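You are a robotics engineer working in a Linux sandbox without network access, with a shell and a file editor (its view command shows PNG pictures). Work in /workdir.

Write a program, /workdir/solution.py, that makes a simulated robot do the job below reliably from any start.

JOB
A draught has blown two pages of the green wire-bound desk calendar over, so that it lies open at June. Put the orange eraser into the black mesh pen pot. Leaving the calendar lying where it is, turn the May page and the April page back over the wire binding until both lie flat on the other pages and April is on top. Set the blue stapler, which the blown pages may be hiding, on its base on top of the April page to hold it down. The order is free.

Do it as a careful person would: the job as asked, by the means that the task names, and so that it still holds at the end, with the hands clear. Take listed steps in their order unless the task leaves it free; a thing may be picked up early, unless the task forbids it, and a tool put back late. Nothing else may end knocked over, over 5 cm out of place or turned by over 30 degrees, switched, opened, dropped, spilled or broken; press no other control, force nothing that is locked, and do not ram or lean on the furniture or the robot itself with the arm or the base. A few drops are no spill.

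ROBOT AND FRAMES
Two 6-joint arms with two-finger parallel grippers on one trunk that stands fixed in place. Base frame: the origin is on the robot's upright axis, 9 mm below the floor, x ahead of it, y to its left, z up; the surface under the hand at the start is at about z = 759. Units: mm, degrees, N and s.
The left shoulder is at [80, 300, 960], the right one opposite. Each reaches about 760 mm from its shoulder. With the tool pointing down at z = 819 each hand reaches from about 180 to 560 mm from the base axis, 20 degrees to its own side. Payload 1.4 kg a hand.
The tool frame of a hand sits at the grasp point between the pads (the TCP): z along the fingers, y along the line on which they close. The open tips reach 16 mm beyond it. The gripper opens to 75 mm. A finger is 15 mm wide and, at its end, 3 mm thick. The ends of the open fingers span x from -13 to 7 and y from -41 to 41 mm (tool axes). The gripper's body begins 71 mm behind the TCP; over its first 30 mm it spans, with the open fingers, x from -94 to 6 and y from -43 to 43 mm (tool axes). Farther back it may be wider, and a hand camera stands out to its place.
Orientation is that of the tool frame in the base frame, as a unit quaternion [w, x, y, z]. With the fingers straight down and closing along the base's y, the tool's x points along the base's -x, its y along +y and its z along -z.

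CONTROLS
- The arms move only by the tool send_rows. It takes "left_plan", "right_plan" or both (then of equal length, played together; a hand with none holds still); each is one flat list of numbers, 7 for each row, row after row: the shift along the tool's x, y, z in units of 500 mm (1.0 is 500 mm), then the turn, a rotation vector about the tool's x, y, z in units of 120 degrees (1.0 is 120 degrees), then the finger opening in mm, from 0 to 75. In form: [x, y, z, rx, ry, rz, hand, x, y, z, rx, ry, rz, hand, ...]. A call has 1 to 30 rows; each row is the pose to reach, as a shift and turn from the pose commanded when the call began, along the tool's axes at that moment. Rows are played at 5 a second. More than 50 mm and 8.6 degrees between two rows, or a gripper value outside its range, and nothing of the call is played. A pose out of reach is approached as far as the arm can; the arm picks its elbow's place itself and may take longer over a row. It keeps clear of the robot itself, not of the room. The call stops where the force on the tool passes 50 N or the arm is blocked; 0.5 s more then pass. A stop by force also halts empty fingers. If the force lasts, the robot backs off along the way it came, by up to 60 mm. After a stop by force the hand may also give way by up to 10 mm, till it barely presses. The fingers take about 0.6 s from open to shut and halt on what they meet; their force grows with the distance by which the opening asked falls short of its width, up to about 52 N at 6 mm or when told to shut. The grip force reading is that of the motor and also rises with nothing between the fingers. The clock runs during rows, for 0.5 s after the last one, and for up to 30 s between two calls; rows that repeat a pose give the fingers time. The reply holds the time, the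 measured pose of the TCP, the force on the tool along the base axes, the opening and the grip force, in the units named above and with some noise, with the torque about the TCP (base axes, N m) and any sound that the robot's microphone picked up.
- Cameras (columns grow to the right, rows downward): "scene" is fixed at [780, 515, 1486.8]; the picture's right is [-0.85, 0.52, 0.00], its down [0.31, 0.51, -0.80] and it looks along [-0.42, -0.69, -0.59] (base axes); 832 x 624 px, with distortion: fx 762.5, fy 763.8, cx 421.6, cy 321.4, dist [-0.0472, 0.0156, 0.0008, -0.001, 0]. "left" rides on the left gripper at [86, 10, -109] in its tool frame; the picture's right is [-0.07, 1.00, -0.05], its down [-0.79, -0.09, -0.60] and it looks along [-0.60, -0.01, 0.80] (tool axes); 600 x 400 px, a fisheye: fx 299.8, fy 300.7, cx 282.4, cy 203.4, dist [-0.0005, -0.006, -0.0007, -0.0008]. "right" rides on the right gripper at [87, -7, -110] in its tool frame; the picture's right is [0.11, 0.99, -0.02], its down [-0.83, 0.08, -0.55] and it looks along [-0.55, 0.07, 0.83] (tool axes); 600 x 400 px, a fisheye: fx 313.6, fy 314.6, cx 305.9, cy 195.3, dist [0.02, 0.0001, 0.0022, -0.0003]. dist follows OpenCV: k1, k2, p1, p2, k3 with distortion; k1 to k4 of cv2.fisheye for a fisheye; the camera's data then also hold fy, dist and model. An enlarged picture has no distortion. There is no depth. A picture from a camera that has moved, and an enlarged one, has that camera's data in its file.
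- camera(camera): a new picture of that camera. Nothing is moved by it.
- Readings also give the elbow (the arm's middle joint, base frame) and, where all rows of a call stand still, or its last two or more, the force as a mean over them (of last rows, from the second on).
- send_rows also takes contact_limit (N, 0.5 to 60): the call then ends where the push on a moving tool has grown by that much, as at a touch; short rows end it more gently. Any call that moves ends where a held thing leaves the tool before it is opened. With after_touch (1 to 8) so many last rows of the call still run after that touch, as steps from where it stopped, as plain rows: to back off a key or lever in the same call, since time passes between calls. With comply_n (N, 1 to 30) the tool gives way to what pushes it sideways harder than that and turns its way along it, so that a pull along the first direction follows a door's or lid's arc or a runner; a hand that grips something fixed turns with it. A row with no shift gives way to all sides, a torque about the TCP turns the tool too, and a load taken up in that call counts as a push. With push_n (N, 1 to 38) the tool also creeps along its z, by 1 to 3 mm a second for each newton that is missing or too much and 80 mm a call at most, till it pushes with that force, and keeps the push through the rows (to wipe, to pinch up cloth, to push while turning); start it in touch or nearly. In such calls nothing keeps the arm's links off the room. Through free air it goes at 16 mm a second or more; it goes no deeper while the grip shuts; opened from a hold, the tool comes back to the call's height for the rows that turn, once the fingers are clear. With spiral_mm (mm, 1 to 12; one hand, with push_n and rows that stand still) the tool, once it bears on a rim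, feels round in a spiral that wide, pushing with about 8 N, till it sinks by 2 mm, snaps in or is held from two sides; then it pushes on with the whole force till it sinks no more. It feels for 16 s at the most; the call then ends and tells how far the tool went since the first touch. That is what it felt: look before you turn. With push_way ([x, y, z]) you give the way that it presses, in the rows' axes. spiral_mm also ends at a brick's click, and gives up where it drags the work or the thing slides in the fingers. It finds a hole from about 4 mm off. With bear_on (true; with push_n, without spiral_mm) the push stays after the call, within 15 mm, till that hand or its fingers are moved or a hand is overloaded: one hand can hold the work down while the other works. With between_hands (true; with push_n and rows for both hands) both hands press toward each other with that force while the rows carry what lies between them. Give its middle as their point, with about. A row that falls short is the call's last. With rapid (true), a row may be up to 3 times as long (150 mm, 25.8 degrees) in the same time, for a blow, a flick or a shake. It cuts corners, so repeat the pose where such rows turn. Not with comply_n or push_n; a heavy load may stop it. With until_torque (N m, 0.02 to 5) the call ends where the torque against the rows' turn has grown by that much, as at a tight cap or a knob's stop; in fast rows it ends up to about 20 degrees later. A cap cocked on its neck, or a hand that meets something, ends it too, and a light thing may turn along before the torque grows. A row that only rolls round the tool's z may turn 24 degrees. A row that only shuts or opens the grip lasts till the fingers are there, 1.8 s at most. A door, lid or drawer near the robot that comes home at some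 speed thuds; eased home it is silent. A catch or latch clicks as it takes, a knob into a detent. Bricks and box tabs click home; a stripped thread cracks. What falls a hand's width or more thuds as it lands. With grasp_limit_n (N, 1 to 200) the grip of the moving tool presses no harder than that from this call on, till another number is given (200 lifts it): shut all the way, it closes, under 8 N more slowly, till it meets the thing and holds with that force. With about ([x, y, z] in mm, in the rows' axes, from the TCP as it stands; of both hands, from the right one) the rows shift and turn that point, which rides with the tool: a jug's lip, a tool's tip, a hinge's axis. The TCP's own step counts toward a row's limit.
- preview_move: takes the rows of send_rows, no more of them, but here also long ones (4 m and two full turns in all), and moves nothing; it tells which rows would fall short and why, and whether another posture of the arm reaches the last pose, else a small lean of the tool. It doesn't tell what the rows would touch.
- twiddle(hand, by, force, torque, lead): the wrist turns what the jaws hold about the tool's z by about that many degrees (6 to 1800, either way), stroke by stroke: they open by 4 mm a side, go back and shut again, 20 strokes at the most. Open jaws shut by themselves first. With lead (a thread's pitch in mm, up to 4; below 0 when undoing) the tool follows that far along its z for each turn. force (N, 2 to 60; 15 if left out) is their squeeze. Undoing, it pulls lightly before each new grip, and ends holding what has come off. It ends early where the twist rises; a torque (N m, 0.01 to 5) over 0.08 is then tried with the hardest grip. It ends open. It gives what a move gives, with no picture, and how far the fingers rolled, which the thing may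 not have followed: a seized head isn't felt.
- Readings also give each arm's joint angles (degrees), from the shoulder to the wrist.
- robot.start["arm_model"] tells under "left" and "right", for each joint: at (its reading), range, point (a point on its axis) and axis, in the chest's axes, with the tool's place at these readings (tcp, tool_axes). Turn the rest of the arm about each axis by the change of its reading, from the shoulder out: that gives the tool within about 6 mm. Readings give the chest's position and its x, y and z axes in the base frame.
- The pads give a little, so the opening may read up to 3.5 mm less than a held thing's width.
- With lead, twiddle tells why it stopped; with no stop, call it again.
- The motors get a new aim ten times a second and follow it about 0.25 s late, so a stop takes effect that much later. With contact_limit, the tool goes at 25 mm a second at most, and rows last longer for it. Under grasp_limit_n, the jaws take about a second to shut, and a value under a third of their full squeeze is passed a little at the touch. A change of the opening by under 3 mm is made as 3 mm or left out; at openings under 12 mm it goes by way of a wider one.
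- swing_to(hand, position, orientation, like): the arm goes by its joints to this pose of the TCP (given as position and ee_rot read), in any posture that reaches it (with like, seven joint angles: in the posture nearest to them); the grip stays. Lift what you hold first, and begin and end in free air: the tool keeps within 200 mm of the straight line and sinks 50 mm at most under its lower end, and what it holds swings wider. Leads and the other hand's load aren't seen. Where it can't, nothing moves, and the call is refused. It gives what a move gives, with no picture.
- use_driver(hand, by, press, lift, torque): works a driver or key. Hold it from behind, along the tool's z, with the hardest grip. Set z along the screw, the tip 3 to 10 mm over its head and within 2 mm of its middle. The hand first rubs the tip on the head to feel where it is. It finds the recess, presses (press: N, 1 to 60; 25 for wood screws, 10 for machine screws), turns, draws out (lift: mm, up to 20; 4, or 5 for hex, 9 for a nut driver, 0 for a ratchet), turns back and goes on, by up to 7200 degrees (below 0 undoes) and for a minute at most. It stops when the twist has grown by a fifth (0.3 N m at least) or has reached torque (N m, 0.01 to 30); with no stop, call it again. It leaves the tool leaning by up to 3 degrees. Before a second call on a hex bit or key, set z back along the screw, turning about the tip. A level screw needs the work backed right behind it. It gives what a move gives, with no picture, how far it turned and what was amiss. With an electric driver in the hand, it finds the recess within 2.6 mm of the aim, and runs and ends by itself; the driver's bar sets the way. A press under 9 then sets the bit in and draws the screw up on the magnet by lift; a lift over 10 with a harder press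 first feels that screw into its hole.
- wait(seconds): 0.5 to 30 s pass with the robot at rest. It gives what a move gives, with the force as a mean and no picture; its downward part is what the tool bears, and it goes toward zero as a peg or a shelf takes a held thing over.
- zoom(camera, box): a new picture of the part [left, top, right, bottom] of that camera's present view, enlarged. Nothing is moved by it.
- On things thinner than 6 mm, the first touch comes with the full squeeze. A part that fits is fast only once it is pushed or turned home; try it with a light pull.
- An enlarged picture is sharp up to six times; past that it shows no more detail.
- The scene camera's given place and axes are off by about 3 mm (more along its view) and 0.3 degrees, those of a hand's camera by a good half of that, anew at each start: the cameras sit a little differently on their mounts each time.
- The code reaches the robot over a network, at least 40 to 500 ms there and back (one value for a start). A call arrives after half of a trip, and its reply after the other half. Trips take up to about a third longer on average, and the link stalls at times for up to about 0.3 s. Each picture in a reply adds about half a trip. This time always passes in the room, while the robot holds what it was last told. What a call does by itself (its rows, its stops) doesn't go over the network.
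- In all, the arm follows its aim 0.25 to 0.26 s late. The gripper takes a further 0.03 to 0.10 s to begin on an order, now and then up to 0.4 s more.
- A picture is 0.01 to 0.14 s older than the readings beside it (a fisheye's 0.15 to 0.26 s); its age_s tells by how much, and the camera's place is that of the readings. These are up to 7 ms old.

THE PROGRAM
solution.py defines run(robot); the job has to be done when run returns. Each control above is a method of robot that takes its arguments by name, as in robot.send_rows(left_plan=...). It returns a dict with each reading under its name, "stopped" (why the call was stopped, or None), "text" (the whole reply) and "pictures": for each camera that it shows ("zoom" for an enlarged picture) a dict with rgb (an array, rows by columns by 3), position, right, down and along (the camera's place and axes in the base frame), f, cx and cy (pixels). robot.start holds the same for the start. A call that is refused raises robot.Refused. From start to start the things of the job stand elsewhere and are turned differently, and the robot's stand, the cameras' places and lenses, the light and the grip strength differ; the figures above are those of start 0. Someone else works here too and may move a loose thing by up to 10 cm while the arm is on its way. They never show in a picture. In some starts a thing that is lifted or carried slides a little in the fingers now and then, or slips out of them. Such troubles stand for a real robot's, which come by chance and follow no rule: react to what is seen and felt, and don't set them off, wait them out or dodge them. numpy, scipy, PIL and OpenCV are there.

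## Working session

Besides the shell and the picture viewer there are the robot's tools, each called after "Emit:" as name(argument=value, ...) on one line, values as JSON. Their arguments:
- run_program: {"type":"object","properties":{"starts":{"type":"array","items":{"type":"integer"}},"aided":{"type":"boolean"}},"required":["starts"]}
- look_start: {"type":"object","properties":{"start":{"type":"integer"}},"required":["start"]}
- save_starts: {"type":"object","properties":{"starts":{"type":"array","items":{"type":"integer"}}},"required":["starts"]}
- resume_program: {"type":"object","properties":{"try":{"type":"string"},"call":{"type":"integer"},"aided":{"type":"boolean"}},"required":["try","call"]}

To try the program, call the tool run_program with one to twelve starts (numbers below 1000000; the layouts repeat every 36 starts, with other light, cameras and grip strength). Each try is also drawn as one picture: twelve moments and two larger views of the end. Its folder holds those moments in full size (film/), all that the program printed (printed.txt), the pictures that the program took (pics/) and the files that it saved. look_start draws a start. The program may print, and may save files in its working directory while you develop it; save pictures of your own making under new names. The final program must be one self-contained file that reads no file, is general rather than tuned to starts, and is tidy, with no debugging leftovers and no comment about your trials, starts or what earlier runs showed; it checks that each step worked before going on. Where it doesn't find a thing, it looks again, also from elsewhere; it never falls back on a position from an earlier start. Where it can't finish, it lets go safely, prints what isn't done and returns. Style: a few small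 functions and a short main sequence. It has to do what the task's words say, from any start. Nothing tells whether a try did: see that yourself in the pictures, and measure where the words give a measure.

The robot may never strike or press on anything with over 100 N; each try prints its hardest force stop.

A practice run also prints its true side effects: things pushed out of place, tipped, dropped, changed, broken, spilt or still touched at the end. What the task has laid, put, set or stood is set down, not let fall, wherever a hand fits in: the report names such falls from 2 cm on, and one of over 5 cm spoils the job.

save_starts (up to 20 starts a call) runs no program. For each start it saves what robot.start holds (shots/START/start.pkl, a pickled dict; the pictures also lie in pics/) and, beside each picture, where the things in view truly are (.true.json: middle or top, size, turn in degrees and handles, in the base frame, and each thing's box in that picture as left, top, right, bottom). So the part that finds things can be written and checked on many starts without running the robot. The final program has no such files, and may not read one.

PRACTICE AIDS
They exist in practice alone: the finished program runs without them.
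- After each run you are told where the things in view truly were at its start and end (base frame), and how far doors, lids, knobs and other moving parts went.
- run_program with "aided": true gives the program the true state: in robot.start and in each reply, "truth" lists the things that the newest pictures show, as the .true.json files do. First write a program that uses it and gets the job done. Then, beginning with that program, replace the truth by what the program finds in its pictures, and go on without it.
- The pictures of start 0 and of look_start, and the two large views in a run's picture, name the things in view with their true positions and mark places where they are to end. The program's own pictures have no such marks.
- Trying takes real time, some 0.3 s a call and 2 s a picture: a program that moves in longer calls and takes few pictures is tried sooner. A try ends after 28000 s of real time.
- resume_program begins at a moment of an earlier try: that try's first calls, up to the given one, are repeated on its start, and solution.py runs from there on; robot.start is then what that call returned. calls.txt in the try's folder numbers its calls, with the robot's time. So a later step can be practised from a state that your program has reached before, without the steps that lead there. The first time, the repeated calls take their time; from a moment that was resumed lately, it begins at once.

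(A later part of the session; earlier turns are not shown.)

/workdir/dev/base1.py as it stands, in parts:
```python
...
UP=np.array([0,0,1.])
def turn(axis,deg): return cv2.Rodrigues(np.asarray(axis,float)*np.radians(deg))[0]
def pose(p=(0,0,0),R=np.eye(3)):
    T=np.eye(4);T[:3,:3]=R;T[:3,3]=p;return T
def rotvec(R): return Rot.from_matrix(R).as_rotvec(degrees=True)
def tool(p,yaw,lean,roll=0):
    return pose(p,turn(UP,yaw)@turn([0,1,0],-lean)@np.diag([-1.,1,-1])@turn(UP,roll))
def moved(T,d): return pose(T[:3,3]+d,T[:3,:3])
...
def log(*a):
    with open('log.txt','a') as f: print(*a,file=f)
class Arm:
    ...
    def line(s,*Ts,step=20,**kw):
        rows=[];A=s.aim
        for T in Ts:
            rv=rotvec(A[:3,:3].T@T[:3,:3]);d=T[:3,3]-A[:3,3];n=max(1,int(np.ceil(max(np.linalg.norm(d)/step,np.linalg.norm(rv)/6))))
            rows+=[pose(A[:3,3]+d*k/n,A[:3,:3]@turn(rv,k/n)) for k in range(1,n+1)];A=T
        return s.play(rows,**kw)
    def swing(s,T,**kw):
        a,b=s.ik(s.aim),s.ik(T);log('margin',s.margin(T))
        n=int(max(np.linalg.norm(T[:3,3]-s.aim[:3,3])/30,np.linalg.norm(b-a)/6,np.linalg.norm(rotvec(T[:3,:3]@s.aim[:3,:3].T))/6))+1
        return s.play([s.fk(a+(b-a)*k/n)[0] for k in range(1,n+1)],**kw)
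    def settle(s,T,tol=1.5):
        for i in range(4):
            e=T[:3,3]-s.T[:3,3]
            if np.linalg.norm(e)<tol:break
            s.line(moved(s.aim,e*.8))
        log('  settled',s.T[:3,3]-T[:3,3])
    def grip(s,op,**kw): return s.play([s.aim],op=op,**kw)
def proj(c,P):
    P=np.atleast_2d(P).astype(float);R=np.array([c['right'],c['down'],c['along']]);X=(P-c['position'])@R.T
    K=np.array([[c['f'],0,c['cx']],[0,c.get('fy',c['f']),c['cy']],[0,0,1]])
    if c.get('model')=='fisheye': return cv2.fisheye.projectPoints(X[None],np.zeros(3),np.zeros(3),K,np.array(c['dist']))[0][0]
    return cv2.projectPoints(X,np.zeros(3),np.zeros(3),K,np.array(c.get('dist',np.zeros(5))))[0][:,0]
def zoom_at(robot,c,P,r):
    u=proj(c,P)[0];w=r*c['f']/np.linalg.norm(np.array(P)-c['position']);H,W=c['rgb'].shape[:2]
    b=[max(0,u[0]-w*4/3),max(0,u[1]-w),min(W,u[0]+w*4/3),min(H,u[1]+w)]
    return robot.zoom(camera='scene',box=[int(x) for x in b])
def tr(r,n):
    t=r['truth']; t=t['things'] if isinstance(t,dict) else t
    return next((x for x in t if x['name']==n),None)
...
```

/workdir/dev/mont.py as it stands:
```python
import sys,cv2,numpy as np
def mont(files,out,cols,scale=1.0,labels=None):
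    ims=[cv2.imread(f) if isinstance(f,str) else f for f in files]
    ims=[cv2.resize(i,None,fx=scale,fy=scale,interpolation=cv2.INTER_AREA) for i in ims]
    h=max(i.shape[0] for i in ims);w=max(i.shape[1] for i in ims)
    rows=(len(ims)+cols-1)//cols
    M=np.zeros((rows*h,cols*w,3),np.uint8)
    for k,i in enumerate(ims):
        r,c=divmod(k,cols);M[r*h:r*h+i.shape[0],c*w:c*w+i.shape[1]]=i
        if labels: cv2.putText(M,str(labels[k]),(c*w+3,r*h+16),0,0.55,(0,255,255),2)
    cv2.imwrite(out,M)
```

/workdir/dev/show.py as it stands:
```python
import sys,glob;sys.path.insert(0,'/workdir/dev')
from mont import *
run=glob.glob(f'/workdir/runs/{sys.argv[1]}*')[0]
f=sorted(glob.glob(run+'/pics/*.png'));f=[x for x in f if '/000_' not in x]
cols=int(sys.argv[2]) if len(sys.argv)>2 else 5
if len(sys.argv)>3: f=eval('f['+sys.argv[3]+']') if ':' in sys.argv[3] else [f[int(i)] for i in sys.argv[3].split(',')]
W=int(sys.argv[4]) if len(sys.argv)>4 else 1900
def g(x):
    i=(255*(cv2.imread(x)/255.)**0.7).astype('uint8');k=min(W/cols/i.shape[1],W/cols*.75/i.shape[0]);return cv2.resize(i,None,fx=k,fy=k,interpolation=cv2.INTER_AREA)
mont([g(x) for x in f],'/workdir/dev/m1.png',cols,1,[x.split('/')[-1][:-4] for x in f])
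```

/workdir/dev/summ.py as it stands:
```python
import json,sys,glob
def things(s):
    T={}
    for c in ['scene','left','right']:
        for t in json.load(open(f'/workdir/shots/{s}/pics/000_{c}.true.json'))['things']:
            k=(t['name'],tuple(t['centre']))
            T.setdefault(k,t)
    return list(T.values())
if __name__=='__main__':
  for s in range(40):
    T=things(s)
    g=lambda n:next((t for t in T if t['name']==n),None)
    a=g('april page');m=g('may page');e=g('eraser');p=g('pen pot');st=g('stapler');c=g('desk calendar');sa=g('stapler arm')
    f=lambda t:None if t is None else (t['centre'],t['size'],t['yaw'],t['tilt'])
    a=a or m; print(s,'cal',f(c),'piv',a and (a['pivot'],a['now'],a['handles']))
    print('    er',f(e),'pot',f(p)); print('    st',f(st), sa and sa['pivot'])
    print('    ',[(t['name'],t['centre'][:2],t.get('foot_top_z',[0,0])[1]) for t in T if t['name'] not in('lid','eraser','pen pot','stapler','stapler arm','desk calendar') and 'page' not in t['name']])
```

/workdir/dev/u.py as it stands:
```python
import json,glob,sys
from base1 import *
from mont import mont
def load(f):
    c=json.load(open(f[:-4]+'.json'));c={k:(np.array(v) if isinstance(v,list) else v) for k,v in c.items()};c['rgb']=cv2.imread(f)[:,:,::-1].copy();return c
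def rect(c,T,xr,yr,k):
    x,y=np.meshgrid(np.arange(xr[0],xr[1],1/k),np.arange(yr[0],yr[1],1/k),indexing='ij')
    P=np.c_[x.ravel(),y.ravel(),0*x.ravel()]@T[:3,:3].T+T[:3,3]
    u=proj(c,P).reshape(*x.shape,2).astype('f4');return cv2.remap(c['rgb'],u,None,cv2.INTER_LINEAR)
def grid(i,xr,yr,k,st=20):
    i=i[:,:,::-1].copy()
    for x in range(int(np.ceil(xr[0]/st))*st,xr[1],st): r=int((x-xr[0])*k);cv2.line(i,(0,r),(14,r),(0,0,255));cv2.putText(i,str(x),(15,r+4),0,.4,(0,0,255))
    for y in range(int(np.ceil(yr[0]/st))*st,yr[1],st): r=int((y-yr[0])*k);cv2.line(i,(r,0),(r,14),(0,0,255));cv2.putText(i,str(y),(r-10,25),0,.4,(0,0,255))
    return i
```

View /workdir/dev/m1.png

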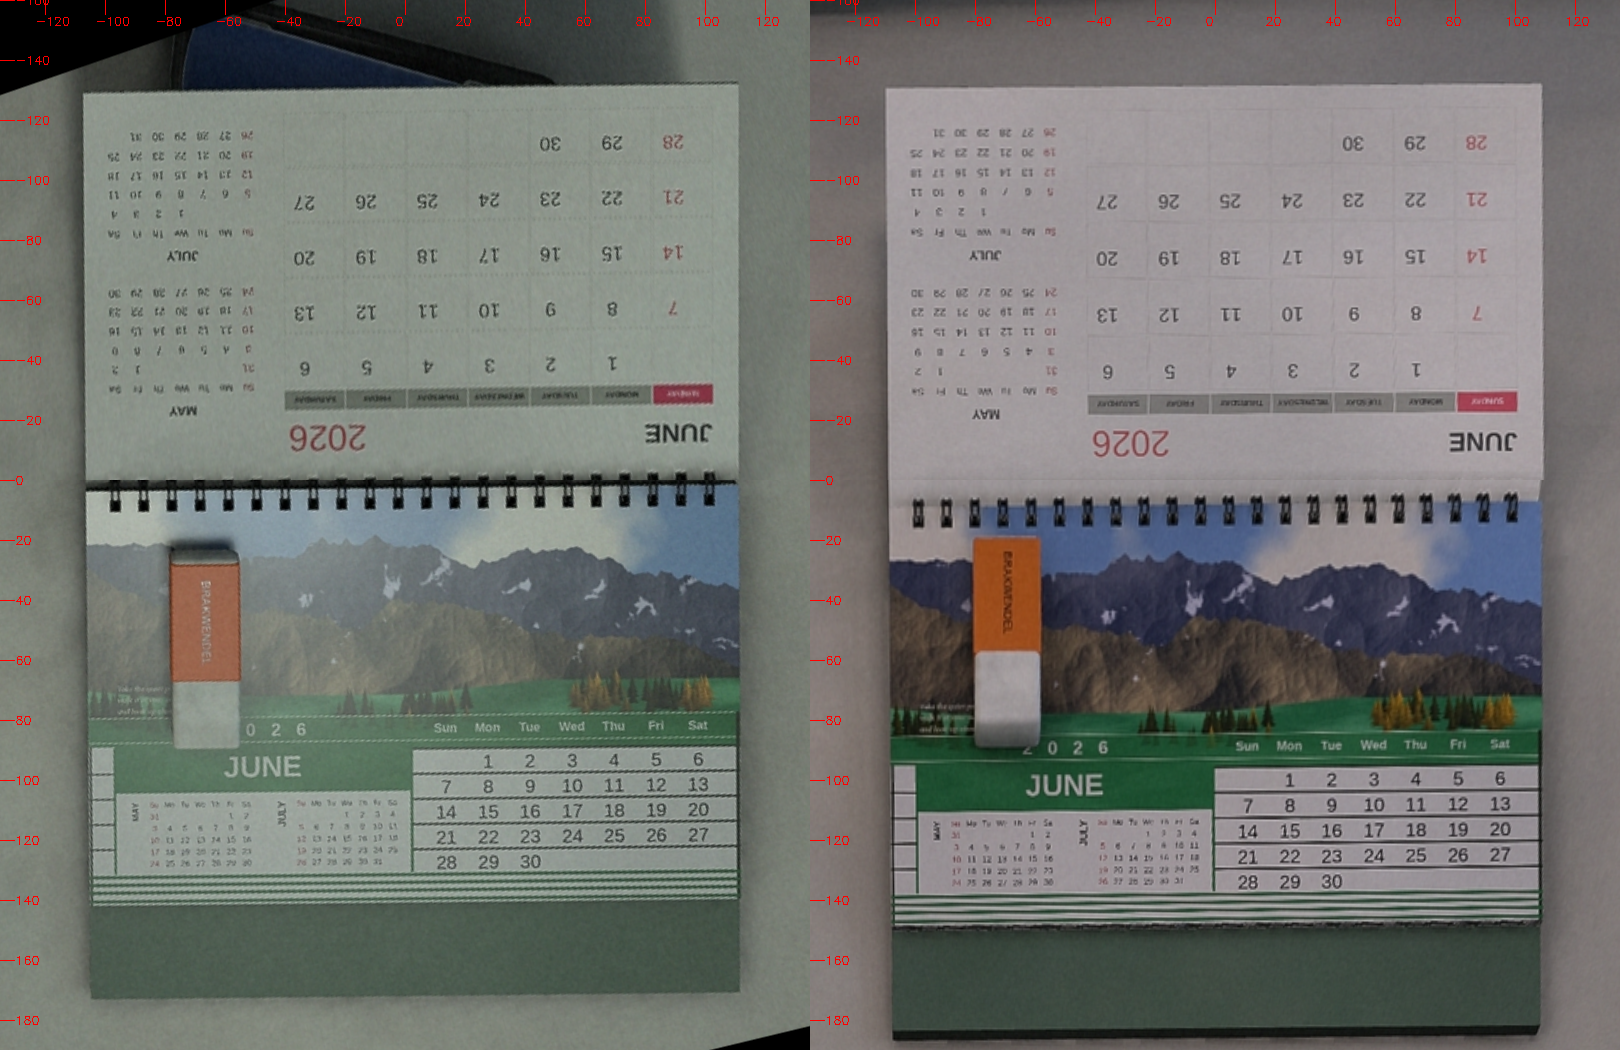

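```bash
cd /workdir/dev; cat > mk.py <<'E'
from u import *
m=cv2.imread('m1.png')[:,810:]
# page corners in the rectified picture -> metric
src=np.float32([[890-810,503],[1541-810,500],[1539-810,923],[892-810,926]])
k=3
dst=np.float32([[(-108.5+120)*k,(-1+10)*k],[(108.5+120)*k,(-1+10)*k],[(108.5+120)*k,148*k],[(-108.5+120)*k,148*k]])
cv2.imwrite('june.png',cv2.warpPerspective(m,cv2.getPerspectiveTransform(src,dst),(240*k,190*k)))
E
python3 mk.py; cat >> u.py <<'E'
_J=cv2.imread('/workdir/dev/june.png');_sift=cv2.SIFT_create(contrastThreshold=.02)
_m=np.zeros(_J.shape[:2],'u1');_m[60:440,36:684]=255;_m[60:290,105:200]=0
_k,_d=_sift.detectAndCompute(cv2.GaussianBlur(_J,(0,0),1),_m)
def unproj(c,u):
    K=np.array([[c['f'],0,c['cx']],[0,c.get('fy',c['f']),c['cy']],[0,0,1]]);u=np.array(u,float).reshape(-1,1,2)
    return (cv2.fisheye.undistortPoints(u,K,c['dist']) if c.get('model')=='fisheye' else cv2.undistortPoints(u,K,c.get('dist')))[:,0]
def camT(c): return pose(c['position'],Rot.from_matrix(np.array([c['right'],c['down'],c['along']]).T).as_matrix())
def withT(c,T): return {**c,'position':T[:3,3],'right':T[:3,0],'down':T[:3,1],'along':T[:3,2]}
def truecam(c,C):
    S=C@pose([0,0,4.3],turn([0,1,0],.9))
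    for it in range(2):
        a=rect(c,S,(-60,230),(-170,170),2);k,d=_sift.detectAndCompute(a[:,:,::-1].copy(),None)
        ms=[m for m,n in cv2.BFMatcher().knnMatch(_d,d,k=2) if m.distance<.8*n.distance]
        if len(ms)<10:return None,0
        p=np.array([_k[m.queryIdx].pt for m in ms])[:,::-1]/3-[10,120];q=np.array([k[m.trainIdx].pt for m in ms])[:,::-1]/2-[60,170]
        H,inl=cv2.findHomography(p,q,cv2.RANSAC,1.2);inl=inl[:,0]>0
        if inl.sum()<12:return None,0
        w=lambda p:np.c_[p,0*p[:,0]]@S[:3,:3].T+S[:3,3]
        I=np.linalg.inv(camT(c));ok,rv,tv=cv2.solvePnP(w(p[inl]),unproj(c,proj(c,w(q[inl]))),np.eye(3),None,cv2.Rodrigues(I[:3,:3])[0],I[:3,3].reshape(3,1).copy(),True)
        c=withT(c,np.linalg.inv(pose(tv[:,0],cv2.Rodrigues(rv)[0])))
    return c,inl.sum()
def mount(s,h):
    d=pickle.load(open(f'/workdir/shots/{s}/start.pkl','rb'))
    return np.linalg.inv(pose(d[h+'_position'],Rot.from_quat(d[h+'_ee_rot'],scalar_first=True).as_matrix()))@camT(d['pictures'][h])
def calT(s):
    import summ
    T=summ.things(s);a=next(t for t in T if 'page' in t['name']);c=next(t for t in T if t['name']=='desk calendar')
    return pose(a['pivot'],turn(UP,c['yaw']-90))
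E
cat > herr.py <<'E'
from u import *
for r in sys.argv[1:]:
    run=glob.glob(f'../runs/{r}*')[0];s=int(run.split('start')[1]);C=calT(s);print(run)
    for f in sorted(glob.glob(run+'/pics/*_right.png')+glob.glob(run+'/pics/*_left.png')):
        h=f.split('_')[-1][:-4];c=load(f);t,n=truecam(c,C)
        if t is None: continue
        M=np.linalg.inv(mount(s,h));a,b=camT(c)@M,camT(t)@M
        print(f[-13:-4],n,'read',a[:3,3],'dp',b[:3,3]-a[:3,3],'dr',rotvec(b[:3,:3]@a[:3,:3].T),'tool dp',a[:3,:3].T@(b[:3,3]-a[:3,3]),'dr',rotvec(a[:3,:3].T@b[:3,:3]))
E
python3 herr.py 005
python3 - <<'E'
from u import *
import summ
R={}
for s in range(40):
    T=summ.things(s);g=lambda n:next((t for t in T if t['name']==n),None)
    C=calT(s);I=np.linalg.inv(C);L=lambda p:I[:3,:3]@p+I[:3,3]
    for n in ['june page','desk calendar','eraser','pen pot','stapler']:
        if g(n):R.setdefault(n,[]).append(L(g(n)['centre']))
    if g('june page'):R.setdefault('jh',[]).append(L(g('june page')['handles'][0]))
    R.setdefault('desk',[]).append([g('pen pot')['foot_top_z'][0]-C[2,3],g('eraser')['foot_top_z'][0]-C[2,3],g('pen pot')['foot_top_z'][0]])
    m=g('may page');R.setdefault('mayh',[]).append(turn([0,1,0],m['now'])@L(m['handles'][0]));R.setdefault('mayc',[]).append(turn([0,1,0],m['now'])@L(m['centre']))
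    st,sa=g('stapler'),g('stapler arm')
    if st and sa:
        k=150/st['size'][0];M=turn(UP,st['yaw']+180).T;o=np.r_[st['centre'][:2],st['foot_top_z'][0]]
        for n,v in [('c',sa['centre']),('h',sa['handles'][0]),('p',sa['pivot'])]:R.setdefault('st'+n,[]).append(k*M@(v-o))
for k,v in R.items():print(k,np.mean(v,0),np.min(v,0),np.max(v,0))
E
```

```text
../runs/005_start3
/000_left 38 read [397.3 296.8 885.6] dp [ 1.6 -1.8 -0.5] dr [-3.1 -0.5  3.3] tool dp [-1.6 -1.8  0.5] dr [ 3.1 -0.6 -3.3]
000_right 14 read [ 393.5 -299.5  884.4] dp [ 0.6 -3.1 -4.2] dr [-0.4 -4.6  1.1] tool dp [-0.7 -3.1  4.2] dr [ 0.4 -4.6 -1. ]
004_right 46 read [365.9  -0.3 926.5] dp [-3.2  8.1  5.2] dr [ 1.9 -3.8  0.6] tool dp [-2.3  8.7 -4.7] dr [-0.3 -4.3 -0.6]
007_right 76 read [453.2 -32.1 839.7] dp [-3.   6.8  2.7] dr [ 1.2 -4.   1. ] tool dp [ 2.5  6.7 -3.5] dr [-1.6 -4.  -0.6]
014_right 88 read [458.  -34.9 790.8] dp [-2.7  6.9  2.9] dr [ 1.2 -4.1  0.9] tool dp [ 2.2  6.8 -3.5] dr [-1.6 -4.  -0.6]
016_right 70 read [459.4 -33.5 775.6] dp [-2.5  6.   3.1] dr [ 1.1 -4.3  1. ] tool dp [ 1.9  5.9 -3.7] dr [-1.6 -4.2 -0.7]
020_right 75 read [459.4 -33.6 775.5] dp [-2.4  5.7  2.9] dr [ 1.1 -4.4  1. ] tool dp [ 1.8  5.6 -3.4] dr [-1.6 -4.3 -0.6]
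023_right 98 read [457.6 -35.4 899.4] dp [-1.4  5.4  1.9] dr [ 1.2 -3.9  0.8] tool dp [ 1.2  5.3 -2.3] dr [-1.6 -3.8 -0.4]
029_right 30 read [ 409.8 -182.1  892. ] dp [2.  0.4 5. ] dr [ 0.3 -4.1  0.7] tool dp [-3.6 -0.2 -4. ] dr [ 0.5 -4.1 -0.8]
035_right 31 read [ 411.3 -180.3  912.8] dp [2.8 2.1 1.5] dr [ 0.5 -4.9  0.9] tool dp [-3.5  1.3 -0.3] dr [ 0.4 -4.9 -1.1]
037_right 12 read [253.6 -32.7 915.4] dp [-16.7   8.1  21.2] dr [ 2.2 -1.9 -0.7] tool dp [-17.3  -0.3 -22.3] dr [ 2.2 -1.5  1.3]
055_right 64 read [341.7  -1.8 909.9] dp [1.4 7.3 4.7] dr [ 2.5 -3.8  0.8] tool dp [-8.5  1.2 -1.9] dr [ 2.3 -3.6 -1.7]
060_right 73 read [319.4  37.7 851. ] dp [-0.5  9.3  5.1] dr [ 2.3 -3.7  0.5] tool dp [-10.1   2.8  -1.6] dr [ 2.7 -3.1 -1.5]
067_right 31 read [325.4  43.1 783. ] dp [10.6  9.1  9.8] dr [ 3.  -4.1  5.8] tool dp [-14.3  -9.2  -1.6] dr [ 0.2 -4.6 -6.1]
070_right 119 read [321.5  41.6 830. ] dp [51.3  9.9 -5.7] dr [ 9.  -5.1 25.9] tool dp [-17.3 -47.6  13.9] dr [ -6.6 -10.5 -25. ]
080_right 138 read [474.2  44.  825.4] dp [-94.8   5.3   1.7] dr [ 3.8 -4.1 26.2] tool dp [18.1 93.1 -4.6] dr [ -9.1  -3.1 -25. ]
084_right 58 read [473.9  44.6 902.2] dp [-91.    6.6  -2.2] dr [ 3.1 -4.3 25.8] tool dp [17.2 89.6 -1.8] dr [ -8.4  -2.9 -24.8]
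june page [68.7 -0.   3.2] [68.  -1.3  3. ] [69.4  1.2  4. ]
desk calendar [82.5  0.  -1.4] [82.  -1.3 -2. ] [83.4  1.3 -1. ]
eraser [ 50.  -70.    9.7] [ 48.8 -70.8   9. ] [ 51.2 -68.8  10. ]
pen pot [  10.  -220.1   43.8] [   8.  -220.8   39. ] [  12.3 -219.3   47. ]
stapler [-98.5  -0.6  10.2] [-114.3  -14.7    8. ] [-87.8  11.8  12. ]
jh [130.2  87.2   2.4] [129.2  85.7   2. ] [130.9  88.6   3. ]
desk [ -6.    3.2 750.6] [ -6.   3. 740.] [ -6.   4. 760.]
mayh [129.9  87.2  -1.1] [128.5  86.   -2. ] [131.3  88.2  -0.1]
mayc [68.4 -0.   0.1] [67.8 -1.  -0.9] [69.2  1.1  0.9]
stc [-1.3  0.  41.2] [-2.4 -1.  40.3] [-0.9  0.7 41.7]
sth [40.   0.1 56. ] [39.2 -0.8 55. ] [40.9  0.9 56.9]
stp [-59.  -0.  24.] [-59.9  -1.   23.5] [-58.2   1.   24.8]
```

```bash
cd /workdir; cat dev/base1.py > solution.py; cat >> solution.py <<'E'
def run(robot):
    sc=robot.start['pictures']['scene']
    A=Arm(robot,'right')
    ap=tr(robot.start,'may page');piv=np.array(ap['pivot']);yaw=tr(robot.start,'desk calendar')['yaw']-90
    C=pose(piv,turn(UP,yaw));W=lambda *p:C[:3,:3]@p+piv
    K=lambda *a:moved(tool(*a),[0,-8,-5])@pose(R=turn([0,1,0],4))
    A.swing(tool(A.T[:3,3]+[0,0,80],0,15))
    th=ap['now']
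    def P(a,r,y=-85):
        return K(W(r*np.cos(np.radians(a)),y,r*np.sin(np.radians(a))),yaw+30,55,-65)@pose([0,0,-16])
    A.swing(moved(P(th+8,165),[0,0,80]),op=0)
    A.line(P(th+7,160));A.settle(P(th+7,160),3);robot.camera(camera='right')
    A.line(P(th+7,120),step=10);r=robot.camera(camera='right');log(tr(r,'may page'))
    A.line(*[P(a,112) for a in np.arange(th,115,-6)],step=12);r=robot.camera(camera='right');log(tr(r,'may page'))
    A.line(*[P(a,112) for a in np.arange(112,90,-6)],step=12);r=robot.camera(camera='right');log(tr(r,'april page'))
    A.line(*[P(a,112) for a in np.arange(88,65,-6)],step=12);r=zoom_at(robot,sc,W(0,-50,60),150);log(tr(r,'april page'))
    A.swing(K(W(-70,-40,150),70,20),op=75);r=robot.camera(camera='right');zoom_at(robot,sc,W(70,0,20),130)
    if tr(r,'april page')['now']>5:return
    st=tr(r,'stapler');s=np.array(st['centre']);sy=st['yaw']%180
    zoom_at(robot,sc,s,70)
    A.swing(K(s+[-40,0,70],sy-90,30));robot.zoom(camera='right',box=[120,0,480,240])
    G=K(s+[0,0,20],sy,40)
    A.swing(moved(G,[0,0,90]));A.settle(moved(G,[0,0,90]),3);robot.camera(camera='right')
    A.line(G);A.settle(G,3);robot.camera(camera='right')
    A.grip(0,grasp_limit_n=200)
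    A.line(moved(G,[0,0,40]));robot.camera(camera='right')
    H=K(W(68,0,0)*[1,1,0]+[0,0,s[2]+20+10],yaw+70,40)
    A.swing(moved(H,[0,0,35]));r=robot.camera(camera='right');log(tr(r,'stapler'))
    for i in range(8):A.line(moved(A.aim,[0,0,-6]))
    r=robot.camera(camera='right');log(tr(r,'stapler'))
    A.grip(70);A.line(moved(A.aim,[0,0,80]));robot.camera(camera='right')
    A.swing(tool([380,-200,960],10,20));zoom_at(robot,sc,W(50,0,40),120)
E
cat > dev/lg.sh <<'E'
sed 's/  */ /g; s/fk \[[^]]*\]//; s/\[ /[/g; s/\.0\b//g; s/.handles.*now/now/' /workdir/runs/$1*/log.txt | cut -c1-${2:-200}
E
```

```text
(no output)
```

Emit:
run_program(starts=[3], aided=true)

```text
start 3: the program ran to its end; ended at 23 s after 16 calls; force stops 0; side effects: none; picture: runs/006_start3/film.png
truly, at the start (base frame, mm): eraser middle [458.0, -34.0, 768.0], turned -3.0 degrees; pen pot middle [410.0, -182.0, 802.0], turned -93.0 degrees; april page middle [355.0, 41.0, 798.0], turned to 144.2 degrees (shut 0.0, open 335.0); may page middle [356.0, 41.0, 798.0], turned to 144.2 degrees (shut 0.0, open 335.0); stapler middle [320.0, 38.0, 768.0], turned -104.0 degrees; desk calendar middle [494.0, 34.0, 757.0], turned 87.0 degrees; hole punch lever middle [459.0, -411.0, 806.0], turned to -0.0 degrees (shut 0.0, open 16.0); hole punch middle [467.0, -415.0, 770.0], turned -117.0 degrees; stapler arm middle [320.0, 37.0, 792.0], turned to -0.0 degrees (shut 0.0, open 9.0); june page middle [480.0, 35.0, 761.0], turned to 0.2 degrees (shut 0.0, open 335.0); july page middle [480.0, 35.0, 761.0], turned to 0.2 degrees (shut 0.0, open 335.0); august page middle [480.0, 35.0, 761.0], turned to 0.1 degrees (shut 0.0, open 335.0); september page middle [480.0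, 35.0, 760.0], turned to 0.1 degrees (shut 0.0, open 335.0); october page middle [480.0, 35.0, 760.0], turned to 0.1 degrees (shut 0.0, open 335.0); november page middle [480.0, 35.0, 760.0], turned to 0.0 degrees (shut 0.0, open 335.0); december page middle [480.0, 35.0, 759.0], turned to -0.0 degrees (shut 0.0, open 335.0)
truly, at the end (base frame, mm): eraser middle [465.0, -35.0, 768.0], turned -3.0 degrees; pen pot middle [410.0, -182.0, 802.0], turned -93.0 degrees; april page middle [472.0, 35.0, 789.0], turned to 24.0 degrees (shut 0.0, open 335.0); may page middle [472.0, 35.0, 789.0], turned to 24.0 degrees (shut 0.0, open 335.0); stapler middle [320.0, 38.0, 768.0], turned -104.0 degrees; desk calendar middle [494.0, 34.0, 757.0], turned 87.0 degrees; stapler arm middle [320.0, 37.0, 792.0], turned to -0.0 degrees (shut 0.0, open 9.0); june page middle [480.0, 35.0, 761.0], turned to 0.2 degrees (shut 0.0, open 335.0); july page middle [480.0, 35.0, 761.0], turned to 0.2 degrees (shut 0.0, open 335.0); august page middle [480.0, 35.0, 761.0], turned to 0.1 degrees (shut 0.0, open 335.0); september page middle [480.0, 35.0, 760.0], turned to 0.1 degrees (shut 0.0, open 335.0); october page middle [480.0, 35.0, 760.0], turned to 0.1 degrees (shut 0.0, open 335.0); november page middle [480.0, 35.0, 760.0], turned to 0.0 degrees (shut 0.0, open 335.0); december page middle [480.0, 35.0, 759.0], turned to -0.0 degrees (shut 0.0, open 335.0); january page middle [480.0, 35.0, 754.0], turned to 360.0 degrees (shut 0.0, open 335.0); february page middle [480.0, 35.0, 754.0], turned to 360.0 degrees (shut 0.0, open 335.0)
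truly, parts that move: april page turns from 0 (shut) to 335 (open) degrees: 144.2 at the start, 24 to 144.2 on the way, 24 at the end; may page turns from 0 (shut) to 335 (open) degrees: 144.2 at the start, 24 to 144.2 on the way, 24 at the end; hole punch lever turns from 0 (shut) to 16 (open) degrees: -0 at the start, -0 to -0 on the way, -0 at the end; stapler arm turns from 0 (shut) to 9 (open) degrees: -0 at the start, -0 to -0 on the way, -0 at the end; june page turns from 0 (shut) to 335 (open) degrees: 0.2 at the start, 0.2 to 0.2 on the way, 0.2 at the end; july page turns from 0 (shut) to 335 (open) degrees: 0.2 at the start, 0.2 to 0.2 on the way, 0.2 at the end; august page turns from 0 (shut) to 335 (open) degrees: 0.1 at the start, 0.1 to 0.1 on the way, 0.1 at the end; september page turns from 0 (shut) to 335 (open) degrees: 0.1 at the start, 0.1 to 0.1 on the way, 0.1 at the end
```

```bash
cd /workdir; sh dev/lg.sh 006 | sed 's/ q \[[^]]*\]//'; python3 dev/show.py 006 5
```

```text
margin 29.671173345980094
right t 1.5 goal [393.4 -299.5 964.2] err [1. 0.2 -1.5] rerr [-0.1 0.2 0.1]  F [1.2, -0.3, -0.9] op 75 0 
margin 32.002132425356734
right t 6.3 goal [249. -52.2 919.6] err [0. 0.7 -0.1] rerr [-0. 0.6 0.1]  F [1.7, 5, 0.5] op 0 43 
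right t 8.1 goal [254.7 -52.5 839.6] err [-1.9 1.7 3. ] rerr [0.5 -0.2 -0. ]  F [-0.5, 0.6, 3] op 0 43.4 
right t 9.1 goal [256.2 -53.8 837.2] err [-0.9 1.7 3.8] rerr [0.5 -0.3 -0.1]  F [-1.5, 1.4, 2.9] op 0 44.1 
 settled [0.6 0.4 1.4]
right t 11.1 goal [289.7 -54.3 820.4] err [0.9 0.9 3.6] rerr [0.4 -0.2 -0.1]  F [-1.5, 0.8, 3.3] op 0 43.5 
{'name': 'may page', 'centre': [356, 41, 798], now': 144.2, 'shut_open': [0, 335]}
right t 13.4 goal [338.4 -56.8 859.3] err [-2.2 -1.7 -5.2] rerr [-0.3 0.2 -0.2]  F [-1.8, -0.6, -4.8] op 0 43.5 
{'name': 'may page', 'centre': [372, 40, 815], now': 123.7, 'shut_open': [0, 335]}
right t 15.6 goal [386.9 -59.4 874.3] err [-0.4 -0.7 1.1] rerr [0.5 -0.4 -0. ]  F [-4.6, -3.4, 2] op 0 43.9 
{'name': 'april page', 'centre': [401, 39, 826], now': 97, 'shut_open': [0, 335]}
right t 17.6 goal [432.9 -61.8 867.8] err [-3. -2.7 -1.5] rerr [-0.2 0.4 -0.2]  F [-4.5, -2.7, 0.9] op 0 43.6 
{'name': 'april page', 'centre': [472, 35, 789], now': 24, 'shut_open': [0, 335]}
margin 32.11954175388751
right t 22 goal [339. -6.4 903. ] err [1. -3.8 2.2] rerr [-0.2 -0.5 0. ]  F [-2.6, -3.5, -1.8] op 75 0 
```

View /workdir/dev/m1.png

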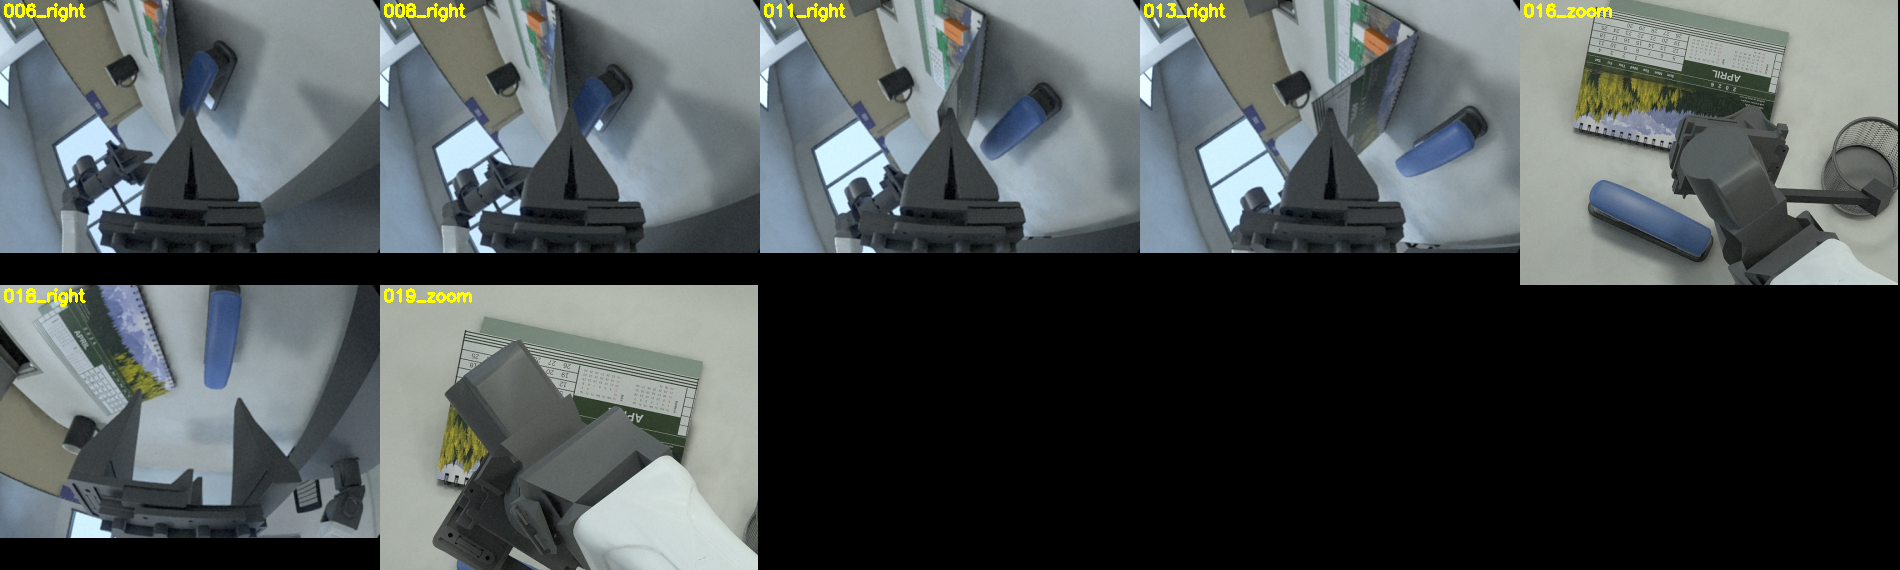

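```bash
cd /workdir; python3 - <<'E'
s=open('solution.py').read()
s=s.replace("    th=ap['now']\n","""    th=ap['now']
    er=tr(robot.start,'eraser');pot=tr(robot.start,'pen pot')
    A.swing(K(W(-10,-60,120),yaw+25,15),op=55);robot.camera(camera='right');robot.zoom(camera='right',box=[120,0,480,240])
    G=K(W(32,-70,4+17),yaw+30,45)
    A.swing(moved(G,[0,0,60]));robot.camera(camera='right')
    A.line(moved(G,[0,0,5]));A.settle(G,2);robot.camera(camera='right');zoom_at(robot,sc,W(-20,-100,20),100)
    A.grip(0,grasp_limit_n=25);robot.camera(camera='right')
    A.line(moved(G,[0,0,150]));robot.camera(camera='right')
    top=np.r_[pot['centre'][:2],pot['foot_top_z'][1]]
    D=moved(K(top+[-15,-4,65],15,0),[0,7,0])
    A.swing(D);A.settle(D);robot.camera(camera='right')
    A.line(moved(A.aim,[0,0,-70]),step=10);r=robot.camera(camera='right');log(tr(r,'eraser'))
    A.grip(32);A.line(moved(A.aim,[0,0,80]));robot.camera(camera='right')
""")
s=s.replace("    zoom_at(robot,sc,s,70)\n","    A.swing(tool([380,-250,960],10,20));zoom_at(robot,sc,W(80,0,0),120);zoom_at(robot,sc,s,70)\n")
open('solution.py','w').write(s)
E
```

```text
(no output)
```

Emit:
run_program(starts=[3], aided=true)

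```text
start 3: the program ran to its end; ended at 51 s after 37 calls; force stops 0; side effects: none; picture: runs/007_start3/film.png
truly, at the start (base frame, mm): eraser middle [458.0, -34.0, 768.0], turned -3.0 degrees; pen pot middle [410.0, -182.0, 802.0], turned -93.0 degrees; april page middle [355.0, 41.0, 798.0], turned to 144.2 degrees (shut 0.0, open 335.0); may page middle [356.0, 41.0, 798.0], turned to 144.2 degrees (shut 0.0, open 335.0); stapler middle [320.0, 38.0, 768.0], turned -104.0 degrees; desk calendar middle [494.0, 34.0, 757.0], turned 87.0 degrees; hole punch lever middle [459.0, -411.0, 806.0], turned to -0.0 degrees (shut 0.0, open 16.0); hole punch middle [467.0, -415.0, 770.0], turned -117.0 degrees; stapler arm middle [320.0, 37.0, 792.0], turned to -0.0 degrees (shut 0.0, open 9.0); june page middle [480.0, 35.0, 761.0], turned to 0.2 degrees (shut 0.0, open 335.0); july page middle [480.0, 35.0, 761.0], turned to 0.2 degrees (shut 0.0, open 335.0); august page middle [480.0, 35.0, 761.0], turned to 0.1 degrees (shut 0.0, open 335.0); september page middle [480.0, 35.0, 760.0], turned to 0.1 degrees (shut 0.0, open 335.0); october page middle [480.0, 35.0, 760.0], turned to 0.1 degrees (shut 0.0, open 335.0); november page middle [480.0, 35.0, 760.0], turned to 0.0 degrees (shut 0.0, open 335.0); december page middle [480.0, 35.0, 759.0], turned to -0.0 degrees (shut 0.0, open 335.0)
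truly, at the end (base frame, mm): eraser middle [519.0, -52.0, 767.0], turned -3.0 degrees; pen pot middle [410.0, -182.0, 802.0], turned -93.0 degrees; april page middle [478.0, 35.0, 772.0], turned to 8.5 degrees (shut 0.0, open 335.0); may page middle [478.0, 35.0, 772.0], turned to 8.4 degrees (shut 0.0, open 335.0); stapler middle [320.0, 38.0, 768.0], turned -104.0 degrees; desk calendar middle [494.0, 34.0, 757.0], turned 87.0 degrees; stapler arm middle [320.0, 37.0, 792.0], turned to -0.0 degrees (shut 0.0, open 9.0); june page middle [480.0, 35.0, 761.0], turned to 0.2 degrees (shut 0.0, open 335.0); july page middle [480.0, 35.0, 761.0], turned to 0.2 degrees (shut 0.0, open 335.0); august page middle [480.0, 35.0, 761.0], turned to 0.1 degrees (shut 0.0, open 335.0); september page middle [480.0, 35.0, 760.0], turned to 0.1 degrees (shut 0.0, open 335.0); october page middle [480.0, 35.0, 760.0], turned to 0.1 degrees (shut 0.0, open 335.0); november page middle [480.0, 35.0, 760.0], turned to 0.0 degrees (shut 0.0, open 335.0); december page middle [480.0, 35.0, 759.0], turned to -0.0 degrees (shut 0.0, open 335.0); january page middle [480.0, 35.0, 754.0], turned to 360.0 degrees (shut 0.0, open 335.0); february page middle [480.0, 35.0, 754.0], turned to 360.0 degrees (shut 0.0, open 335.0)
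truly, parts that move: april page turns from 0 (shut) to 335 (open) degrees: 144.2 at the start, 8.5 to 144.3 on the way, 8.5 at the end; may page turns from 0 (shut) to 335 (open) degrees: 144.2 at the start, 8.4 to 144.2 on the way, 8.4 at the end; hole punch lever turns from 0 (shut) to 16 (open) degrees: -0 at the start, -0 to -0 on the way, -0 at the end; stapler arm turns from 0 (shut) to 9 (open) degrees: -0 at the start, -0 to -0 on the way, -0 at the end; june page turns from 0 (shut) to 335 (open) degrees: 0.2 at the start, 0.2 to 0.2 on the way, 0.2 at the end; july page turns from 0 (shut) to 335 (open) degrees: 0.2 at the start, 0.2 to 0.2 on the way, 0.2 at the end; august page turns from 0 (shut) to 335 (open) degrees: 0.1 at the start, 0.1 to 0.1 on the way, 0.1 at the end; september page turns from 0 (shut) to 335 (open) degrees: 0.1 at the start, 0.1 to 0.1 on the way, 0.1 at the end
```

```bash
cd /workdir; sh dev/lg.sh 007 | sed 's/ q \[[^]]*\]//' | grep -v margin; python3 dev/show.py 007 7
```

```text
right t 1.5 goal [393.4 -299.5 964.2] err [1. 0.2 -1.5] rerr [-0.1 0.2 0.1]  F [1.2, -0.3, -0.9] op 75 0 
right t 4.3 goal [397.9 -29.4 873. ] err [-4.8 -2.3 -0.4] rerr [0. 0.1 0.2]  F [-6.7, -5.9, -0.7] op 55 0.2 
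right t 8.3 goal [439.3 -41.6 834. ] err [-2.2 2.9 -3.3] rerr [-0.1 0.9 0.1]  F [3.9, 4.2, -1] op 55 0.1 
right t 10.1 goal [439.3 -41.6 779. ] err [-1.8 3.8 5.1] rerr [0.4 0. 0.2]  F [1.2, 0.3, 2.2] op 55 0.1 
right t 11.2 goal [440.7 -44.6 770.9] err [-2.2 4.3 5.6] rerr [0.3 -0.1 0. ]  F [-2.6, -1.8, 2.9] op 55 0.1 
right t 12.2 goal [441.4 -45.6 768.9] err [-1.1 3.1 5.3] rerr [0.2 -0.3 -0. ]  F [-0.7, 0.6, 2] op 55 0 
 settled [1. -0.9 0.2]
right t 16.6 goal [441.4 -45.6 768.9] err [0. 3.2 5.3] rerr [0.4 -0.5 0. ]  F [-0.6, -0.3, 2.3] op 0 10.7 
right t 19.3 goal [439.3 -41.6 924. ] err [-1.4 -1.1 -7.2] rerr [-0.5 0.7 0.3]  F [-1.9, -3.2, -3.6] op 0 11.1 
right t 22.9 goal [395. -187. 912.] err [-1.4 0.6 1.8] rerr [-0.2 -0.3 -0. ]  F [-0.9, 1.1, 0.1] op 0 10.8 
right t 23.9 goal [396.1 -187.5 910.6] err [-2.3 0.4 2.1] rerr [-0.3 -0.2 -0. ]  F [-4.2, -0.7, -0.8] op 0 10.9 
 settled [-1.2 -0.1 0.7]
right t 26.5 goal [396.1 -187.5 840.6] err [1.6 1.3 5.2] rerr [-0.1 -0.8 -0. ]  F [0.4, 0, 1.3] op 0 10.3 
{'name': 'eraser', 'centre': [518, -52, 767], 'size': [63, 22, 12], 'yaw': -3, 'tilt': 1, 'foot_top_z': [760, 773]}
right t 28 goal [396.1 -187.5 840.6] err [1.4 1.3 3.9] rerr [0. -0.6 -0. ]  F [0.6, 1.8, 1.9] op 32 0.1 
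right t 29.6 goal [396.1 -187.5 920.6] err [-2.5 -0.5 -6.7] rerr [-0.5 0.8 -0. ]  F [-0.7, -0.4, -2.6] op 32 0 
right t 35.2 goal [249. -52.2 919.6] err [-0.8 1.2 -2.1] rerr [0. 0.9 -0.1]  F [1.2, 3, 0.4] op 0.5 0.1 
right t 37 goal [254.7 -52.5 839.6] err [-1.5 1. 2.2] rerr [0.8 -0.2 -0.2]  F [-1.3, 0.5, 2.5] op 0.5 0.1 
 settled [-1.5 1. 2.2]
right t 39 goal [289.7 -54.3 820.4] err [0.3 1.2 1.1] rerr [0.3 -0.2 -0.4]  F [-1.1, 1.3, 3.6] op 0.5 0.1 
{'name': 'may page', 'centre': [355, 41, 798], now': 144.2, 'shut_open': [0, 335]}
right t 41.4 goal [338.4 -56.8 859.3] err [-2.5 -3.7 -6.4] rerr [-0.2 0.3 -0.3]  F [-1.7, -0.7, -2.4] op 0.5 0.1 
{'name': 'may page', 'centre': [373, 40, 815], now': 123.4, 'shut_open': [0, 335]}
right t 43.5 goal [386.9 -59.4 874.3] err [-2.4 -1.8 1.6] rerr [0.4 -0.3 -0.4]  F [-2.6, -2.2, 0.3] op 0.5 0.1 
{'name': 'april page', 'centre': [400, 39, 826], now': 97.4, 'shut_open': [0, 335]}
right t 45.5 goal [432.9 -61.8 867.8] err [-3.6 -2.1 -0.6] rerr [-0.1 0.4 -0.4]  F [-3.8, -1.9, 1.7] op 0.5 0.1 
{'name': 'april page', 'centre': [478, 35, 772], now': 8.5, 'shut_open': [0, 335]}
right t 50 goal [339. -6.4 903. ] err [0.8 -3.1 0.8] rerr [-0.1 -0.5 0.1]  F [-6.4, -6, -2.7] op 75 0 
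```

View /workdir/dev/m1.png

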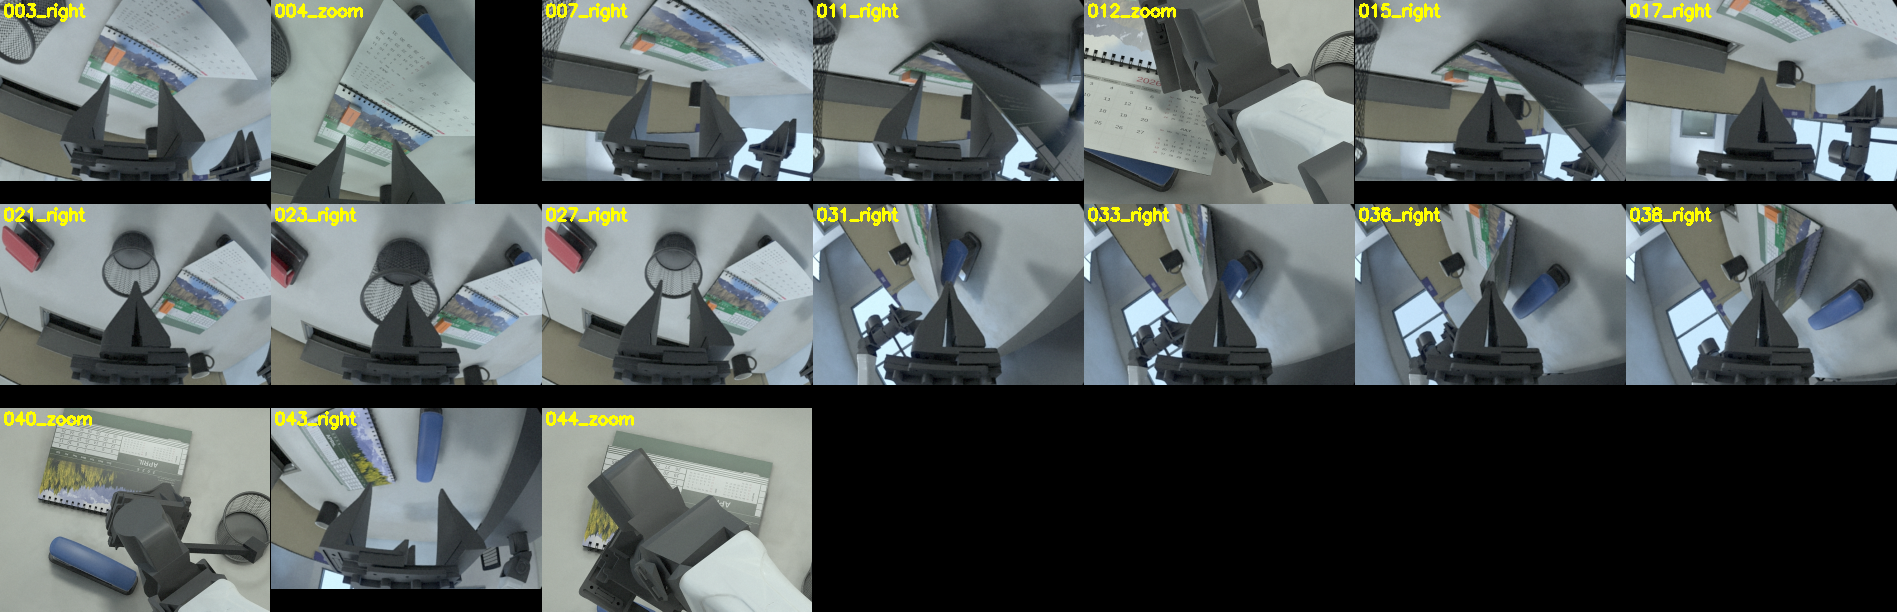

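```bash
cd /workdir; python3 - <<'E'
s=open('solution.py').read()
s=s.replace("""    G=K(W(32,-70,4+17),yaw+30,45)
    A.swing(moved(G,[0,0,60]));robot.camera(camera='right')
""","""    for i in range(2):
        G=K(np.array(er['centre'])+[-18,0,11],yaw+30,45)
        A.swing(moved(G,[0,0,60]));er=tr(robot.camera(camera='right'),'eraser');log(er)
""")
open('solution.py','w').write(s)
E
```

```text
(no output)
```

Emit:
run_program(starts=[3], aided=true)

```text
start 3: the program ran to its end; ended at 91 s after 69 calls; force stops 0; side effects: none; picture: runs/008_start3/film.png
truly, at the start (base frame, mm): eraser middle [458.0, -34.0, 768.0], turned -3.0 degrees; pen pot middle [410.0, -182.0, 802.0], turned -93.0 degrees; april page middle [355.0, 41.0, 798.0], turned to 144.2 degrees (shut 0.0, open 335.0); may page middle [356.0, 41.0, 798.0], turned to 144.2 degrees (shut 0.0, open 335.0); stapler middle [320.0, 38.0, 768.0], turned -104.0 degrees; desk calendar middle [494.0, 34.0, 757.0], turned 87.0 degrees; hole punch lever middle [459.0, -411.0, 806.0], turned to -0.0 degrees (shut 0.0, open 16.0); hole punch middle [467.0, -415.0, 770.0], turned -117.0 degrees; stapler arm middle [320.0, 37.0, 792.0], turned to -0.0 degrees (shut 0.0, open 9.0); june page middle [480.0, 35.0, 761.0], turned to 0.2 degrees (shut 0.0, open 335.0); july page middle [480.0, 35.0, 761.0], turned to 0.2 degrees (shut 0.0, open 335.0); august page middle [480.0, 35.0, 761.0], turned to 0.1 degrees (shut 0.0, open 335.0); september page middle [480.0, 35.0, 760.0], turned to 0.1 degrees (shut 0.0, open 335.0); october page middle [480.0, 35.0, 760.0], turned to 0.1 degrees (shut 0.0, open 335.0); november page middle [480.0, 35.0, 760.0], turned to 0.0 degrees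 (shut 0.0, open 335.0); december page middle [480.0, 35.0, 759.0], turned to -0.0 degrees (shut 0.0, open 335.0)
truly, at the end (base frame, mm): eraser middle [409.0, -182.0, 762.0], turned 21.0 degrees; pen pot middle [410.0, -182.0, 802.0], turned -93.0 degrees; april page middle [485.0, 39.0, 762.0], turned to 0.2 degrees (shut 0.0, open 335.0); may page middle [485.0, 39.0, 762.0], turned to 0.1 degrees (shut 0.0, open 335.0); stapler middle [480.0, 36.0, 777.0], turned -113.0 degrees; desk calendar middle [499.0, 38.0, 757.0], turned 87.0 degrees; hole punch lever middle [459.0, -411.0, 806.0], turned to -0.0 degrees (shut 0.0, open 16.0); stapler arm middle [479.0, 34.0, 802.0], turned to -0.0 degrees (shut 0.0, open 9.0); june page middle [485.0, 39.0, 761.0], turned to 0.1 degrees (shut 0.0, open 335.0); july page middle [485.0, 39.0, 761.0], turned to 0.1 degrees (shut 0.0, open 335.0); august page middle [485.0, 39.0, 761.0], turned to 0.1 degrees (shut 0.0, open 335.0); september page middle [485.0, 39.0, 760.0], turned to 0.1 degrees (shut 0.0, open 335.0); october page middle [485.0, 39.0, 760.0], turned to 0.0 degrees (shut 0.0, open 335.0); november page middle [485.0, 39.0, 760.0], turned to 0.0 degrees (shut 0.0, open 335.0); december page middle [485.0, 39.0, 759.0], turned to -0.0 degrees (shut 0.0, open 335.0); january page middle [485.0, 39.0, 754.0], turned to 360.0 degrees (shut 0.0, open 335.0)
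truly, parts that move: april page turns from 0 (shut) to 335 (open) degrees: 144.2 at the start, 0.1 to 144.3 on the way, 0.2 at the end; may page turns from 0 (shut) to 335 (open) degrees: 144.2 at the start, 0.1 to 144.2 on the way, 0.1 at the end; hole punch lever turns from 0 (shut) to 16 (open) degrees: -0 at the start, -0 to -0 on the way, -0 at the end; stapler arm turns from 0 (shut) to 9 (open) degrees: -0 at the start, -0 to -0 on the way, -0 at the end; june page turns from 0 (shut) to 335 (open) degrees: 0.2 at the start, 0.1 to 0.3 on the way, 0.1 at the end; july page turns from 0 (shut) to 335 (open) degrees: 0.2 at the start, 0 to 0.2 on the way, 0.1 at the end; august page turns from 0 (shut) to 335 (open) degrees: 0.1 at the start, 0 to 0.2 on the way, 0.1 at the end; september page turns from 0 (shut) to 335 (open) degrees: 0.1 at the start, 0 to 0.1 on the way, 0.1 at the end
```

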